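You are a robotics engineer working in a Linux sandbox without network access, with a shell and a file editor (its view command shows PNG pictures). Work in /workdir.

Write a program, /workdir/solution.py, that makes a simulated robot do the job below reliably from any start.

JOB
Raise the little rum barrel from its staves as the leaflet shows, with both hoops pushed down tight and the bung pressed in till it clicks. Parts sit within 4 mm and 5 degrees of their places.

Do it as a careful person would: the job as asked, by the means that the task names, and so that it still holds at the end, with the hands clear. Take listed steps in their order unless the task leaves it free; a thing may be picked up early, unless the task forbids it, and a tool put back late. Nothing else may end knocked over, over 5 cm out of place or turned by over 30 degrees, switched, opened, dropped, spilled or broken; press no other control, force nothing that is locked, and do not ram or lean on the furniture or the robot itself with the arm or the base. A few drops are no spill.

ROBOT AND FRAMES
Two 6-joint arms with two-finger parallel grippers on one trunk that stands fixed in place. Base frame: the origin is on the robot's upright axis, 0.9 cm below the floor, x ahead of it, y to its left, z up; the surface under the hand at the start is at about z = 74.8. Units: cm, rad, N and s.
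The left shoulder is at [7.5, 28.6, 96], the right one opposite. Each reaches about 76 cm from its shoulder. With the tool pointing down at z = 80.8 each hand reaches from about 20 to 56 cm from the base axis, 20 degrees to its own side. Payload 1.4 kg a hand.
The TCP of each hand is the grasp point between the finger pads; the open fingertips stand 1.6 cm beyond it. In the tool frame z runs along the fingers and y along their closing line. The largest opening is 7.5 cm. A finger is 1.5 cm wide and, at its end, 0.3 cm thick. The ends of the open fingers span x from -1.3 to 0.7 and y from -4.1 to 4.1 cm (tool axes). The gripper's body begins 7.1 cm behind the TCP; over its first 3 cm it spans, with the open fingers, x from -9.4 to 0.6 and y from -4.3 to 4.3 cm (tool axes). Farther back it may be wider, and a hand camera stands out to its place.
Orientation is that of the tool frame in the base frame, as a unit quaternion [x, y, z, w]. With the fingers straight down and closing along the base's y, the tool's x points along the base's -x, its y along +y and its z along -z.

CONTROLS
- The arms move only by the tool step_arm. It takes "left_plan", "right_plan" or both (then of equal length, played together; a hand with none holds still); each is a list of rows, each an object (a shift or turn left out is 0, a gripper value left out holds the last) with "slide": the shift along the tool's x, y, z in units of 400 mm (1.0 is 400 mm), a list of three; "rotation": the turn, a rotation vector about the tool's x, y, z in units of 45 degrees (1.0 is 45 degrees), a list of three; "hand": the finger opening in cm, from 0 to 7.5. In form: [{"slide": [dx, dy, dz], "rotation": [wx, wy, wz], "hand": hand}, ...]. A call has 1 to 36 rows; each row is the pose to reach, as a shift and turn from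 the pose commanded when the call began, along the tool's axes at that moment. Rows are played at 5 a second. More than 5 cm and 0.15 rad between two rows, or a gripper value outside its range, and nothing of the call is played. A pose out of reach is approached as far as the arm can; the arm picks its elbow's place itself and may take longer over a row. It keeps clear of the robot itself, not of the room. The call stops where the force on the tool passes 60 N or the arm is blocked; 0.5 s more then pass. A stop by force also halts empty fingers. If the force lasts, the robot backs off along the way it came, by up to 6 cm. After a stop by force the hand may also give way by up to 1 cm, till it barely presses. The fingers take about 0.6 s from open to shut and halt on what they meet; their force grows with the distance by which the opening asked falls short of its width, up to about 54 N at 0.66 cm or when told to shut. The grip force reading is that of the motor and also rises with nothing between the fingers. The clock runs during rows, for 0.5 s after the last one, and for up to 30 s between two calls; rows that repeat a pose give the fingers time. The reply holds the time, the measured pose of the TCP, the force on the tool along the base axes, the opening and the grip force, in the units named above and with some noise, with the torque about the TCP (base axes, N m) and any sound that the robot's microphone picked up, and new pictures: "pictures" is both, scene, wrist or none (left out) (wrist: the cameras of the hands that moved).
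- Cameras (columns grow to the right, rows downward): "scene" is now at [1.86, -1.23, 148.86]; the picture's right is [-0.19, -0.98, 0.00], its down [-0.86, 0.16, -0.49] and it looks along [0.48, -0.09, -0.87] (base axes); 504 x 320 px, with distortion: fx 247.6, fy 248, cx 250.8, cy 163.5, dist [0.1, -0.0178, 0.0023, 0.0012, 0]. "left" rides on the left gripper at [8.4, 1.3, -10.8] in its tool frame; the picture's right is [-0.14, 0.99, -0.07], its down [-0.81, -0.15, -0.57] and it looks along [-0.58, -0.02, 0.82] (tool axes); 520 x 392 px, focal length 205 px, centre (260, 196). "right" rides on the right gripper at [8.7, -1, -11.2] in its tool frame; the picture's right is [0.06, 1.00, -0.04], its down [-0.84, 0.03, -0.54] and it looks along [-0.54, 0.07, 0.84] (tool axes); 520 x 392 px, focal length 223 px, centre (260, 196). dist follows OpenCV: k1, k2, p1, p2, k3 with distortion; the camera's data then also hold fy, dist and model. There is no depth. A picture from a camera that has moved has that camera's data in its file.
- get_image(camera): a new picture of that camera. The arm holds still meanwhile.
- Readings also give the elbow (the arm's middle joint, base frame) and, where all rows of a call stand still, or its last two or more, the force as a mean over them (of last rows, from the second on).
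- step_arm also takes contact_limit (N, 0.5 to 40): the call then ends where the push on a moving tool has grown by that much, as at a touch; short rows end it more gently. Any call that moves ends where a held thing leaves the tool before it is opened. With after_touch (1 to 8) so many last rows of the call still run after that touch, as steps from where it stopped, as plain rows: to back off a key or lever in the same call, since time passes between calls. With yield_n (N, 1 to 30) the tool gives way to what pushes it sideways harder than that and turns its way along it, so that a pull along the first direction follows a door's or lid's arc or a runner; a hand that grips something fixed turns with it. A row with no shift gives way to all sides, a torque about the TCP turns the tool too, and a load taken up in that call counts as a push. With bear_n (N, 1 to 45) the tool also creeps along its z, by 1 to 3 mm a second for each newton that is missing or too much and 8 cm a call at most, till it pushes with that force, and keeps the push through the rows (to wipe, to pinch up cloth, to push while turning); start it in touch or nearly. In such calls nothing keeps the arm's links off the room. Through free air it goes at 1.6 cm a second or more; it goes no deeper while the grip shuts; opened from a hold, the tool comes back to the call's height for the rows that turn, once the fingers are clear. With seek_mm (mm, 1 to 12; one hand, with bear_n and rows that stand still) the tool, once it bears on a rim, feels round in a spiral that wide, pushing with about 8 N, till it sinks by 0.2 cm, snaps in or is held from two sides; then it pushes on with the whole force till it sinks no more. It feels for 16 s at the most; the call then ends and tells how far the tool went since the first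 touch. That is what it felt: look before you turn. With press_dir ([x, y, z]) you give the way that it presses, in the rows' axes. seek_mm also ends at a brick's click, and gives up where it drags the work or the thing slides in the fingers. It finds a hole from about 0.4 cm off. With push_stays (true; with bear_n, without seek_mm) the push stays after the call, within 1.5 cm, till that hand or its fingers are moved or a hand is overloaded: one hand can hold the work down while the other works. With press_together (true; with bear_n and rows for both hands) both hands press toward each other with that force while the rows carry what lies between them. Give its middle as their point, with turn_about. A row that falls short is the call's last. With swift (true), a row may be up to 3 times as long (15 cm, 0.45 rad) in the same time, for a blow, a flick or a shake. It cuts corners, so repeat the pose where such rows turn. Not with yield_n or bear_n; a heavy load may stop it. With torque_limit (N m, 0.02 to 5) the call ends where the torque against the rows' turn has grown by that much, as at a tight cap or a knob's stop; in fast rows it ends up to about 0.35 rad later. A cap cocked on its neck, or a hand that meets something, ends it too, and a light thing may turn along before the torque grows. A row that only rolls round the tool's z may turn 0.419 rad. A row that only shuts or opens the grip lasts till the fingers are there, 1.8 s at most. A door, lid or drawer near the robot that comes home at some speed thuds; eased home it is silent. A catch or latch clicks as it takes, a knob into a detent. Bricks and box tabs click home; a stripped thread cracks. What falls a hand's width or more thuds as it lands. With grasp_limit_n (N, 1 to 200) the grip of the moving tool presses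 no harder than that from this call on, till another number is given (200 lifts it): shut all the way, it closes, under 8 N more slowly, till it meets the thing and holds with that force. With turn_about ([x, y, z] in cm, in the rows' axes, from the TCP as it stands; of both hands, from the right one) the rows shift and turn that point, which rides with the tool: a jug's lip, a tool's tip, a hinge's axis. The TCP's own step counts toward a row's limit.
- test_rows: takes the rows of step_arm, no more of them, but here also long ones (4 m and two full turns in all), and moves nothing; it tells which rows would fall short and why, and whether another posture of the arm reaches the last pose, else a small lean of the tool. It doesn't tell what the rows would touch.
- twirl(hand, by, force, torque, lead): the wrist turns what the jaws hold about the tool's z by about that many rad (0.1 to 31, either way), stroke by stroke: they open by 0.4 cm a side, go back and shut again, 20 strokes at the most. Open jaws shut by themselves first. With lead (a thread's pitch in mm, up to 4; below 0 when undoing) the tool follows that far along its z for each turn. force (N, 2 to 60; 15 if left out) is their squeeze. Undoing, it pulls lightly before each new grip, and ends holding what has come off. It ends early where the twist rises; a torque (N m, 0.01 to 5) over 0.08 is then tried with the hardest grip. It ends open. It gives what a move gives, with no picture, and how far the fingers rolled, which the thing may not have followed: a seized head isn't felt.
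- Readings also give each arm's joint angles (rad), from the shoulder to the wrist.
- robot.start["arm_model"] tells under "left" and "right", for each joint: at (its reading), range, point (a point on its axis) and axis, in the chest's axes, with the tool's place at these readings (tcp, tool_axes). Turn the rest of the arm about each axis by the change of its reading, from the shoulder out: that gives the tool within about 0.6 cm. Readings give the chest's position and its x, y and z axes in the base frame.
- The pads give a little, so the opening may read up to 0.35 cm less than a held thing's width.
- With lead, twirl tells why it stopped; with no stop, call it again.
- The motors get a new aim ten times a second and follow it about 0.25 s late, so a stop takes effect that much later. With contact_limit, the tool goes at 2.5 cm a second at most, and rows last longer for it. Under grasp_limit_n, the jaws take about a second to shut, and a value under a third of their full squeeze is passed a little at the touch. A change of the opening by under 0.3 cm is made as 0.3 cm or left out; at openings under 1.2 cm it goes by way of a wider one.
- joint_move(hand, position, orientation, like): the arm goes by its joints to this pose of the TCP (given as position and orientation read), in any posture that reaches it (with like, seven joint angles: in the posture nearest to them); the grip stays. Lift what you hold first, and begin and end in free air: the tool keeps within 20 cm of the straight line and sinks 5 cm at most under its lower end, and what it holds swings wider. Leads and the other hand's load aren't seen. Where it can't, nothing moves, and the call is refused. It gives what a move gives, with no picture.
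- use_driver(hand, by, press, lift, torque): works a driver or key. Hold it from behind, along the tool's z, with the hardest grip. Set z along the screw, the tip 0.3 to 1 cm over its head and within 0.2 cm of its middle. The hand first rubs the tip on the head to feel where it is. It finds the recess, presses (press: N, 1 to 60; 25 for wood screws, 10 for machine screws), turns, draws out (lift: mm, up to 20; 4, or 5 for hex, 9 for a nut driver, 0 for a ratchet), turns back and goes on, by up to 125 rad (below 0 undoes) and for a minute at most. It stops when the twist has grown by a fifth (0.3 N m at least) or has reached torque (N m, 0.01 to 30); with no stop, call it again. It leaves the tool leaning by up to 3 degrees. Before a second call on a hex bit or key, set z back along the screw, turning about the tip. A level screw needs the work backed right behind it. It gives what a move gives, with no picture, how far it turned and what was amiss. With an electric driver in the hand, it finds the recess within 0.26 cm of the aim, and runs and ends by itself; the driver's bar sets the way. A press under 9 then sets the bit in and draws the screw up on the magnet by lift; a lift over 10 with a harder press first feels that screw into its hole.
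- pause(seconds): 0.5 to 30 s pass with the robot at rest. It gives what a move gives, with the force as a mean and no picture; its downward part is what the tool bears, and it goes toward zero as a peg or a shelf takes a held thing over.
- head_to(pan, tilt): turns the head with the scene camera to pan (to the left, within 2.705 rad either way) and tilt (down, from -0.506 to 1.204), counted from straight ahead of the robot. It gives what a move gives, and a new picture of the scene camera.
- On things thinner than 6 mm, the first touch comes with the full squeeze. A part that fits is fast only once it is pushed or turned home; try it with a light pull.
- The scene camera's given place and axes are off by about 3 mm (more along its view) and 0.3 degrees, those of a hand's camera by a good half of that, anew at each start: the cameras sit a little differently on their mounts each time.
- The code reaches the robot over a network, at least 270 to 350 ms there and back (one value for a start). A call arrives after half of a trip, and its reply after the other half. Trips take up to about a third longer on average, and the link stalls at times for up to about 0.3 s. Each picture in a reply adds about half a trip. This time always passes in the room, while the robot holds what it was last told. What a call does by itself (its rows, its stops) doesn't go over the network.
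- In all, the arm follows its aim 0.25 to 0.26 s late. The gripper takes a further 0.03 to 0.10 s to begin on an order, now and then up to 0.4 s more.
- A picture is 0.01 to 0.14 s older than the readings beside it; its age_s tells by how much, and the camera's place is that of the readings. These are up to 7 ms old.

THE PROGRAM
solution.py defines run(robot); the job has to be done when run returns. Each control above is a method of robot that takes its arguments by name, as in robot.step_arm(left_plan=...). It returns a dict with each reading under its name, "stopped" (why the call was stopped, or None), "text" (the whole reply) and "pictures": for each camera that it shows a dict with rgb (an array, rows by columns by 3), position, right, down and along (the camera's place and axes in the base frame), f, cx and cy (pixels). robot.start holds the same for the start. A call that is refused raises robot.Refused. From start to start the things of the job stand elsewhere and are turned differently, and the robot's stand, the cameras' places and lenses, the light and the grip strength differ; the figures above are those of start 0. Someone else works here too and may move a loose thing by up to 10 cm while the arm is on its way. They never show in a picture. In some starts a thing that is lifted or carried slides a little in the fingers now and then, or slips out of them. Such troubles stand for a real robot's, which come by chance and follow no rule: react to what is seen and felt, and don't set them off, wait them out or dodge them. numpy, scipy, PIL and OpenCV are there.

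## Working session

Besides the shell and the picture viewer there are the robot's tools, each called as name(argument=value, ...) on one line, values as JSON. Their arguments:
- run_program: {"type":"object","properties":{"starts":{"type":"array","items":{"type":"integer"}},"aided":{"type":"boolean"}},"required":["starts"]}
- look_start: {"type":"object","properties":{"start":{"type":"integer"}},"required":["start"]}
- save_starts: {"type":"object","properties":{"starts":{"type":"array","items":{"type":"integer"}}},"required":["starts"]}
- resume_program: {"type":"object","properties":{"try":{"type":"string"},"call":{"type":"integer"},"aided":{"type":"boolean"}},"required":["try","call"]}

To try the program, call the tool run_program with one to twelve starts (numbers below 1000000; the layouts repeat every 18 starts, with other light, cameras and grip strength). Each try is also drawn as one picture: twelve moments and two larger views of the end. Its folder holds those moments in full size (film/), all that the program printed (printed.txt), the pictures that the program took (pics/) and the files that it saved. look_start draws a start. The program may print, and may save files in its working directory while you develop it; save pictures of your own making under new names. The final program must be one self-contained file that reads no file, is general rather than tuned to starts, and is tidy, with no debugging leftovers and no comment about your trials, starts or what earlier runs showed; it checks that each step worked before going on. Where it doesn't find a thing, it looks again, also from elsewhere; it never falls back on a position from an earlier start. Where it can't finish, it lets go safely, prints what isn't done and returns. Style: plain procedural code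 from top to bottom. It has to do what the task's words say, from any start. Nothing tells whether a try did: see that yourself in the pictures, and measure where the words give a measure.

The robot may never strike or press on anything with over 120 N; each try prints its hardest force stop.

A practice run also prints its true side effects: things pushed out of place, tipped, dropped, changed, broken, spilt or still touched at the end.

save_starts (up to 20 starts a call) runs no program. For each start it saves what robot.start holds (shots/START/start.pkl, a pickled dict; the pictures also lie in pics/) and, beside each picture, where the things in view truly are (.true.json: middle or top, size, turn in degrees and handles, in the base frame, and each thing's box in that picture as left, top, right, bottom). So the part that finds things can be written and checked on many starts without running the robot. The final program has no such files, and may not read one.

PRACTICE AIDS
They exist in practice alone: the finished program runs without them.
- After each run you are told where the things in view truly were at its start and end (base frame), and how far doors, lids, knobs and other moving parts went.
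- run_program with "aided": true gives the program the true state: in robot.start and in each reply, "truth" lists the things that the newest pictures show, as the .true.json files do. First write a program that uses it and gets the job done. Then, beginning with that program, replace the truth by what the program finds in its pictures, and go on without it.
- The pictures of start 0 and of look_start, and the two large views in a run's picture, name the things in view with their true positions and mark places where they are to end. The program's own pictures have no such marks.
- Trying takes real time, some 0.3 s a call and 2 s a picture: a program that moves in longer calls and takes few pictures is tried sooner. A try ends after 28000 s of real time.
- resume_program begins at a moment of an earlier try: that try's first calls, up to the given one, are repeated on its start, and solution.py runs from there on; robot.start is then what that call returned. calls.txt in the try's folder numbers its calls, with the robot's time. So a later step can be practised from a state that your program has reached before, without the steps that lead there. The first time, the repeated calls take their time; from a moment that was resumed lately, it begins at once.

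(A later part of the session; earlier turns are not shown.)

```bash
cd /workdir && ls && wc -l src/* && cat build.sh && cat src/6_finding.py
```

```text
__pycache__
build.sh
dev
final049.py
pics
runs
shots
solution.py
src
src_bak037
src_bak039
src_bak040
src_bak043
src_bak044
src_bak047
src_bak048
start0
tab.py
   150 src/1_geometry.py
   168 src/2_shapes.py
   217 src/3_calibration.py
    74 src/4_vision.py
   185 src/5_fitting.py
   356 src/6_finding.py
   294 src/7_moving.py
   611 src/8_taking.py
   596 src/9_job.py
  2651 total
#!/bin/sh
# build.sh [final] [extra dev file]
cd /workdir
if [ "$1" = final ]; then cat src/*.py | grep -v '# DEV' > solution.py
else cat src/*.py dev/hooks.py $1 > solution.py; fi
python3 -m py_compile solution.py


# ---------------------------------------------------------------- finding the things

STAVES = ("oak stave", "tap stave")
KINDS = (["foot", "leaflet"] + ["stave block"] * 2 + ["head"] + ["oak stave"] * 8
         + ["bung block", "wide hoop", "small hoop", "bung"])
ROUND = ("wide hoop", "small hoop", "bung")
YAW_RANGE = {"foot": 0.4, "head": 0.4, "bung block": 0.8, "leaflet": 0.6, "stave block": 1.6} | dict.fromkeys(ROUND, 0.01)
FROM_EDGE = {kind: shape["radius"] / 5 for kind, shape in SHAPES.items()} | {"leaflet": -6}      # of the table, at least
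END_FOR_END = spin(EX, np.pi)
BOTH_WAYS = (pose(), END_FOR_END)
CELL = 0.5
IN_SHADE = np.array([STEEL, WALNUT, FELT, FELT, FELT, WALNUT, FELT, PAPER])     # what each paint may look like there
LEVEL, ANY_WAY = np.array([0.01, 0.01, 0.15, 1.2, 1.2, 0.15]), np.array([0.2, 0.2, 0.15, 0.8, 0.8, 0.6])


def known(w, *but):
    return [thing for thing in w["things"] if thing["T"] is not None and not any(thing is other for other in but)]


def loose(w, *kinds):
    return [thing for thing in known(w) if thing["kind"] in kinds and thing["seat"] is None]


def the(w, kind):
    return next(thing for thing in w["things"] if thing["kind"] == kind)


def site_of(w):
    """Where on the table the foot stands, or last stood."""
    foot = the(w, "foot")
    return (foot["was"] if foot["T"] is None else foot["T"])[:2, 3]


def skin(w, thing):
    return apply(thing["T"], w["size"] * SHAPES[thing["kind"]]["skin"])


def find_table(w, views):
    """Notes the table's tone in each camera, and for each cell of the plan how far inside the table's edge it is."""
    for hand, arm in w["arms"].items():
        seen = [plan_view(view, tones(view["smooth"]), w["table"], 1.0)[plan_view(view, bluish(view), w["table"], 1.0) > 0]
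                for view in views if view["hand"] == hand]
        arm["table tone"] = np.median(np.concatenate(seen), 0)
    bare = layer(views, [likeness(w, view)[TABLE] * view["clear"] for view in views], w["table"]) > 0.4
    bare = cv2.morphologyEx(bare.astype(np.uint8), cv2.MORPH_OPEN, np.ones((3, 3)))
    _, patches, facts, _ = cv2.connectedComponentsWithStats(bare)
    top = np.zeros(bare.shape, np.uint8)
    cv2.fillConvexPoly(top, cv2.convexHull(cv2.findNonZero(np.uint8((patches > 0) & (facts[patches, -1] > 300)))), 1)
    w["inside"] = CELL * (cv2.distanceTransform(top, cv2.DIST_L2, 5) - cv2.distanceTransform(1 - top, cv2.DIST_L2, 5))


def inside_table(w, points):
    return sample(w["inside"] + 99, (points[..., 1::-1] - AREA[0, ::-1]) / CELL) - 99


def layer(views, images, height):
    """The mean, from 0 to 1, of what the views' images show at each cell of the plan at this height."""
    total, count = sum(plan_view(view, cv2.merge([image, 255 * view["clear"]]), height, CELL).astype(np.float32)
                       for view, image in zip(views, images)).transpose(2, 0, 1)
    return total / (count + 100)


def painted(w, view, things):
    """The paint that each pixel of the view should show."""
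    outlines, planes, paints = faces_in_view(w, view, things)
    image = np.full(view["clear"].shape, TABLE, np.uint8)
    for face in np.argsort(dot(planes, rays(view, outlines.mean(1)))):
        cv2.fillConvexPoly(image, np.round(outlines[face]).astype(np.int32), int(paints[face]))
    return image


def unexplained(w, view, things, covered):
    """The view's likeness to each paint and, as a last layer, the pixels that these things don't account for.

    Where they may be covered, they account only for the pixels that have their colour."""
    like, paint = likeness(w, view), painted(w, view, things)
    done = paint != TABLE
    if covered:
        done &= (np.take_along_axis(like, np.minimum(paint, PAPER)[None], 0)[0] > 60) | (paint > PAPER)
    free = view["clear"] > cv2.morphologyEx(np.uint8(done), cv2.MORPH_CLOSE, np.ones((5, 5)))
    return np.r_[np.where(free, like, np.minimum(like, 70) * view["clear"]), free[None]]


def probes(w, kind, turn, count):
    """Points on the side of a thing that is up when it is turned so, with their normals, paints and weights."""
    shape = SHAPES[kind]
    normal, paint = shape["normal"][shape["skin face"]], shape["paint"][shape["skin face"]]
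    usable = (paint < BRASS) & (True if turn is None else (normal @ turn[2] > 0.1) & (shape["skin"] @ turn[2] < 8.5))
    paints = np.unique(paint[usable])
    picks = [w["dice"].choice(np.flatnonzero(usable & (paint == one)), count // len(paints)) for one in paints]
    weight = np.concatenate([np.full(len(pick), np.sqrt(np.sum(usable & (paint == one)))) for one, pick in zip(paints, picks)])
    picks = np.concatenate(picks)
    return w["size"] * shape["skin"][picks], normal[picks], paint[picks], weight / weight.sum()


def attitudes(kind):
    """The ways in which such a thing may lie: its turn, and how far above the table."""
    if kind in STAVES:
        return [(spin(EY, np.pi / 2 + pitch) @ spin(EZ, roll), lift) for roll in (0, -0.6, 0.6, -1.2, 1.2, -1.9, 1.9, np.pi)
                for pitch, lift in ((0, 0), (0, 1.5), (0, 3), (0.2, 0), (0.2, 1.5), (0.4, 0))]
    if kind.endswith("block"):
        return [(pose(), 0), (spin(EY, np.pi / 2), 0), (spin(EY, np.pi), 0)]
    return [(pose(), 0)] + [(spin(EY, tilt), 0) for tilt in (1.11, np.pi / 2) if kind == "bung"]


def rough_places(w, views, images, kind, count):
    """The poses on the table at which the colours in all views agree best with such a thing."""
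    paints = [paint for paint in np.unique(SHAPES[kind]["paint"]) if paint < BRASS]
    heights = np.arange(0, 8.5, 0.75)
    volume = np.pad([[layer(views, [image[paint] for image in images], w["table"] + height) for height in heights]
                     for paint in paints], ((0, 0), (0, 0), (60, 60), (60, 60)))
    steps = np.array(volume.strides) // volume.itemsize
    likely = cv2.dilate(volume.max((0, 1))[60:-60, 60:-60], np.ones([27 if kind in HOOPS else 17] * 2)) > 0.4
    cells = np.argwhere(likely & (w["inside"] > FROM_EDGE[kind]))
    cells = cells[(cells % (1 if kind in ROUND else 2) == 0).all(1)]
    best, poses = np.zeros(len(cells)), np.zeros((len(cells), 4, 4))
    for attitude, lift in attitudes(kind):
        body = apply(attitude, w["size"] * SHAPES[kind]["skin"])
        points, _, paint, weight = probes(w, kind, attitude[:3, :3], 120 if kind == "leaflet" else 36)
        points = apply(attitude, points)
        beside = np.repeat(points, 8, 0) + 2 * unit(w["dice"].normal(size=(8 * len(points), 3)) * [1, 1, 0])
        beside = w["dice"].choice(beside[cKDTree(body[:, :2]).query(beside[:, :2])[0] > 0.6], len(points) // 2)
        points, weight = np.r_[points, beside], np.r_[weight, np.full(len(beside), -0.6 / len(beside))]
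        paint = np.searchsorted(paints, np.r_[paint, np.full(len(beside), paint[weight.argmax()])])
        most = YAW_RANGE.get(kind, 3.14) if attitude[2, 2] ** 2 > 0.9 else 3.14
        for yaw in np.arange(-most, most, np.pi / 18):
            T = shift(0, 0, lift - body[:, 2].min()) @ spin(EZ, yaw)
            x, y, z = np.round(apply(T, points) / [CELL, CELL, heights[1]]).astype(int).T
            offsets = np.c_[paint, z.clip(0, len(heights) - 1), x, y] @ steps
            score = volume.ravel()[((cells + 60) @ steps[2:])[:, None] + offsets] @ weight.astype(np.float32)
            poses[score > best], best = T @ attitude, np.maximum(score, best)
    poses[:, :3, 3] += np.c_[AREA[0] + CELL * cells, np.full(len(cells), w["table"])]
    return list(poses[peaks(cells, best, 0.15, count)])


def peaks(cells, scores, least, count):
    chosen = []
    while len(chosen) < count and scores.max(initial=0) > least:
        chosen.append(scores.argmax())
        scores = scores * (norm(cells - cells[chosen[-1]]) * CELL > 3)
    return chosen


def standing_places(w, views, images):
    """Poses of staves that seem to stand on end."""
    wood = [image[[OAK, CHAR, WALNUT, FELT]].max(0) for image in images]
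    tall = np.mean([cv2.dilate(layer(views, wood, w["table"] + height), np.ones((2, 2))) for height in (4, 7, 10, 13)], 0)
    cells, probe, places = np.argwhere(w["inside"] > 2), probes(w, "oak stave", None, 160), []
    for cell in cells[peaks(cells, (tall - 0.5 * cv2.blur(tall, (21, 21)))[w["inside"] > 2], 0.42, 3)]:
        yaw, out, aside = grid(np.arange(0, 6.2, 0.3), [-0.3, 0.5, 1.3], [-1, 0, 1])
        poses = shift(*AREA[0] + CELL * cell, w["table"] + 8.2) @ spin(EZ, yaw) @ shift(out, aside)
        scores = colour_scores(w, views, images, "oak stave", poses, probe)
        places += [poses[scores.argmax()]] if scores.max() > 0.3 else []
    slot, yaw = grid(BLOCK_SLOTS, [-np.pi / 2, np.pi / 2])
    in_slot = shift(*w["size"] * np.array([1.31, 0, 7])) @ spin(EY, 0.03)
    slots = {"stave block": shift(0, w["size"] * slot) @ spin(EZ, yaw) @ in_slot,
             "foot": stave_seat(w, np.arange(0, 8, 0.5 if the(w, "foot")["seat"] is None else 1), lean=0.02)}
    for poses in [thing["T"] @ slots[thing["kind"]] for thing in known(w) if thing["kind"] in slots and thing["T"][2, 2] > 0.9]:
        places += list(poses[colour_scores(w, views, images, "oak stave", poses, probe) > 0.3])
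    return places


def colour_scores(w, views, images, kind, poses, probe):
    """For each pose, from 0 to 1: how well the pictures show the thing's paints there, and other ones around it."""
    shape, turns = SHAPES[kind], poses[:, :3, :3].transpose(0, 2, 1)
    points, normals, paint, weight = probe
    rim = np.linspace(0, len(shape["edge"]) - 1, 100).astype(int)
    rim_normals = shape["normal"][shape["edge faces"][:, rim]]
    points = apply(poses, np.r_[points, w["size"] * shape["edge"][rim] + 0.5 * unit(rim_normals.sum(0))]).astype(np.float32)
    normals, rim_normals = (normals @ turns).astype(np.float32), (rim_normals[:, None] @ turns).astype(np.float32)
    paint = np.r_[paint, shape["paint"][shape["edge faces"][0, rim]]]
    shaded = np.where(np.pad(normals[..., 2] < 0.45, ((0, 0), (0, 100))), IN_SHADE[paint], paint)
    sums = np.array([[0], [0.05], [1], [2]]) + np.zeros(len(poses))
    for view, image in zip(views, images):
        sight = points - view["T"][:3, 3].astype(np.float32)
        u, v = np.moveaxis(np.clip(pixels(view, sight @ view["T"][:3, :3].astype(np.float32)) + 0.5, 0,
                                   np.array(image.shape[:0:-1]) - 1).astype(int), -1, 0)
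        like, clear = np.maximum(image[paint, v, u], image[shaded, v, u]) / np.float32(255), image[-1, v, u]
        shown = np.maximum(-dot(unit(sight[:, :-100]), normals), 0) * np.maximum(clear[:, :-100], 0.15)
        outline = np.not_equal(*(dot(rim_normals, sight[:, -100:]) < 0)) * clear[:, -100:]
        sums += [shown * np.where(clear, like, 0.3)[:, :-100] @ weight, shown @ weight, dot(outline, like[:, -100:]),
                 outline.sum(1)]
    return sums[0] / sums[1] * (1 - 0.7 * sums[2] / sums[3])


def search_colours(w, views, images, thing, spread):
    """Moves a thing, by about this spread, to where its colours fit best. Gives that score."""
    probe = probes(w, thing["kind"], None, 160)
    middle, scatter = np.zeros(6), np.eye(6)
    for _ in range(8):
        tries = w["dice"].multivariate_normal(middle, scatter, 80)
        poses = pose(spin(tries[:, :3] * spread[:3])[:, :3, :3] @ thing["T"][:3, :3],
                     thing["T"][:3, 3] + tries[:, 3:] * spread[3:])
        scores = colour_scores(w, views, images, thing["kind"], poses, probe)
        good = tries[np.argsort(0.002 * dot(tries, tries) - scores)[:12]]
        middle, scatter = good.mean(0), 0.8 * (good - middle).T @ (good - middle) / len(good) + 0.1 * scatter
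    thing["T"] = nudged(thing["T"], middle * spread)
    return scores.max()


def views_of(views, point, count):
    """The numbers of the views that show this place best."""
    around = point + 4 * np.transpose(grid([-1, 0, 1], [-1, 0, 1], [0]))
    merit = np.array([sample(view["clear"], pixels(view, apply(inverse(view["T"]), around))).mean()
                      / norm(view["T"][:3, 3] - point) for view in views])
    return [k for k in np.argsort(-merit)[:count] if merit[k] >= 0.3 * merit.max()]


def overlap(w, thing, other):
    """The share of a thing's skin that lies on the other's."""
    return np.mean(cKDTree(skin(w, other)).query(skin(w, thing)[::5], distance_upper_bound=0.5)[0] < 0.5)


def floating(w, thing, others, gap):
    """Whether a thing would lie neither well on the table, within this gap, nor on or near any of the others."""
    own = skin(w, thing)[::5]
    return (inside_table(w, thing["T"][:3, 3]) < FROM_EDGE[thing["kind"]] and thing["kind"] != "leaflet"
            or own[:, 2].min() > w["table"] + gap and all(cdist(own, skin(w, other)[::3]).min() > 1 for other in others))


def try_place(w, views, images, kind, T, others, spread):
    """Fits such a thing from this rough pose on. Its merit tells how well colours and edges bear it out."""
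    guess = {"kind": kind, "T": T}
    chosen = views_of(views, T[:3, 3], 7)
    views, images = [views[k] for k in chosen], [images[k] for k in chosen]
    guess["colour"] = search_colours(w, views, images, guess, spread)
    others = [other for other in others if norm(other["T"][:3, 3] - T[:3, 3]) < 25]
    guess["support"] = settle(w, views, guess, others, (16, 10, 5) if kind == "leaflet" else (8, 5, 3, 2), spread)
    guess["merit"] = (guess["colour"] + 2 * guess["support"]) / 3 + 0.2 * (kind == "leaflet")
    return guess


def find_things(w, views, kinds, keenness=0):
    """Looks in these views for such things whose place is not known; the keener, the more places it tries."""
    for kind in dict.fromkeys(kinds):
        lost = [thing for thing in w["things"] if thing["T"] is None and thing["kind"] == kind]
        if not lost:
            continue
        images = [unexplained(w, view, known(w), kind != "bung") for view in views]
        for image in images if keenness else ():
            image[OAK:-1] = np.maximum(image[OAK:-1], (255 - image[TABLE]) // 4 * (1 + keenness) * image[-1])
        places = rough_places(w, views, images, kind, len(lost) + 3 + 5 * keenness)
        if kind in STAVES:
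            places = standing_places(w, views, images) + places
        if kind == "bung":
            places += [shift(*apply(T, 1.8 * EZ)[:2], w["table"]) for T in places if T[2, 2] < 0.9]
        if kind in SEAT_HEIGHTS and the(w, "foot")["T"] is not None and "was" in lost[0]:
            poses = on_the_way_down(w, kind, 5 if kind == "wide hoop" else 1.6, lost[0]["was"])
            places += list(poses[np.argsort(-colour_scores(w, views, images, kind, poses, probes(w, kind, None, 160)))[:4]])
        if kind == "leaflet":
            places = [T @ pose(np.eye(3) * scale / w["size"]) for T in places[:2] for scale in (1.0, 1.05, 1.1)]
        places += [thing["was"] @ shift(*step * (EZ if kind in STAVES else EY)) for thing in lost if "was" in thing
                   for step in (0, -2.5, 2.5)]
        guesses = []
        for T in places:
            if kind in ("leaflet", "bung") or sum(guess["merit"] > 0.72 for guess in guesses) < len(lost):
                level = keenness < 1 if kind == "foot" else kind not in PARTS or T[2, 2] > 0.9 and T[2, 3] < w["table"] + 5
                guess = try_place(w, views, images, kind, T, known(w), LEVEL if level else ANY_WAY)
                twins = [other for other in guesses + known(w) if overlap(w, guess, other) > 0.3 and other.get("seat") != "head"]
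                if all(guess["merit"] > twin.get("merit", np.inf) for twin in twins):
                    guesses = [other for other in guesses if not any(other is twin for twin in twins)] + [guess]
        for guess in guesses:
            others = known(w) + [other for other in guesses if other is not guess and other["merit"] > 0.5]
            guess["merit"] -= 0.3 * floating(w, guess, others, 1.5 + 1.5 * keenness)
        guesses.sort(key=lambda guess: -guess["merit"])
        w["dbg"].append((kind, [(g["colour"], g["support"], g.get("margin", 0)) for g in guesses]))  # DEV
        for thing, guess in zip(lost, guesses):
            if guess["merit"] > 0.6 - 0.05 * keenness:
                put(w, thing, guess["T"], [0.02] * 3 + [0.3] * 3)
                if "was" in thing and norm(thing["was"][:3, 3] - thing["T"][:3, 3]) > 2.5:
                    thing["missed"].clear()


def end_signs(w, views, thing):
    """By how much a stave fits the views better as it is believed to be than end for end."""
    views = [views[k] for k in views_of(views, thing["T"][:3, 3], 7)]
    others = [other for other in known(w, thing) if norm(other["T"][:3, 3] - thing["T"][:3, 3]) < 25]
    same, turned = (settle(w, views, {"kind": "oak stave", "T": thing["T"] @ turn}, others, (4, 2, 2), ANY_WAY / 3)
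                    for turn in BOTH_WAYS)
    return same - turned


def put(w, thing, T, spread):
    """Believes the thing to be at this pose, give or take the spread."""
    thing["T"], hand = T, holder(w, thing)
    forget(w, thing["terms"], spread)
    if hand:
        w["arms"][hand]["grip"] = inverse(tool(w, hand)) @ T


def lose(thing):
    thing.update(was=thing["T"], T=None, seat=None, sought=0, ends=0, tap=np.zeros(2), kind=thing["kind"].replace("tap", "oak"))


def tap_signs(w, views, things):
    """For each of these staves, both ways round: how often the views show brass where its tap would be, less how often none."""
    points = np.concatenate([apply(thing["T"] @ turn, w["size"] * TAP_POINTS) for thing in things for turn in BOTH_WAYS])
    plain = [thing | {"kind": thing["kind"].replace("tap", "oak")} for thing in known(w)]
    signs = -10.0 * (points[:, 2] < w["table"] - 0.6) * (inside_table(w, points) > 0)
    for view in views:
        ahead, eye = apply(inverse(view["T"]), points), view["T"][:3, 3]
        spots = pixels(view, ahead)
        depth, _ = first_hits(view, faces_in_view(w, view, plain), spots)
        behind = eye + (points - eye) * (w["table"] - eye[2]) / np.minimum(points[:, 2:] - eye[2], -0.01)
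        paint, tone = painted(w, view, plain), tones(view["smooth"]) - w["arms"][view["hand"]]["table tone"]
        bare, oak = (sample(cv2.erode(np.uint8(paint == one), np.ones((7, 7))), spots) for one in (TABLE, OAK))
        warmth = sample(cv2.dilate(tone @ np.float32([0, 0.4, 1]), np.ones((3, 3))), spots)
        glints = sample(cv2.morphologyEx(tone[..., 0], cv2.MORPH_GRADIENT, np.ones((5, 5))), spots)
        brass = np.where(oak, np.minimum(2 * glints - 0.5, 0.5),
                         np.clip(5 * (warmth - 0.3), -1, bare * (inside_table(w, behind) > 2)))
        signs += sample(view["clear"], spots) * (depth > ahead[:, 2]) * (ahead[:, 2] > 2) * brass
    return signs.reshape(len(things), 2, -1).mean(2)


def study_staves(w, views, things):
    """Adds what the views tell about which way round these staves are and which has the tap. Tells whether a belief changed."""
    changed, things = False, [thing for thing in things if thing["kind"] in STAVES]
    for thing, signs in zip(things, tap_signs(w, views, things) if things else ()):
        thing["tap"] = thing["tap"] + signs
        thing["ends"] += end_signs(w, views, thing) + 0.1 * signs.clip(0, 2) @ [1, -1]
        if thing["ends"] < 0:
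            put(w, thing, thing["T"] @ END_FOR_END, ANY_WAY / 4)
            thing["ends"], thing["tap"], changed = -thing["ends"], thing["tap"][::-1], True
    staves = [thing for thing in known(w) if thing["kind"] in STAVES]
    for thing in staves:
        kind = STAVES[bool(thing is max(staves, key=lambda one: one["tap"][0]) and (thing["tap"][0] > -1 or len(staves) == 8))]
        thing["kind"], changed = kind, changed or kind != thing["kind"]
    say("  study", *["%s %d %.1f/%.1f" % (t["kind"][0], 100 * t["ends"], *t["tap"]) for t in things]) if DEV.get("live") else 0  # DEV
    return changed


def take_stock(w, views):
    """Checks the things against these views, and finds those that are missing or have been moved.
    A missing hoop may cover the barrel, so it is sought before the parts in their places are doubted."""
    for keenness in range(4):
        fit_world(w, views, (4, 2), PLAY, 60)
        covered = keenness == 0 and any(the(w, kind)["T"] is None for kind in HOOPS)
        for thing in known(w, the(w, "leaflet")):
            least = 0.35 * (not covered) if thing["seat"] is not None else 0.5 if thing["kind"] in HOOPS else 0.73
            if keenness < 2 and thing["support"] < least and thing["shown"] > 40 and not holder(w, thing):
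                lose(thing)
        if keenness == 3 or len(known(w)) == len(KINDS):
            break
        find_things(w, views, KINDS, keenness)
    study_staves(w, views, loose(w, *STAVES))


def find_size(w, views):
    """Finds the size that the parts come in, from the staves."""
    find_things(w, views, ["oak stave"])
    forget(w, [SIZE_TERM], 0.05)
    fit_world(w, views, (8, 6, 4, 3), PLAY / 3, 45)
    for thing in known(w):
        lose(thing)
```

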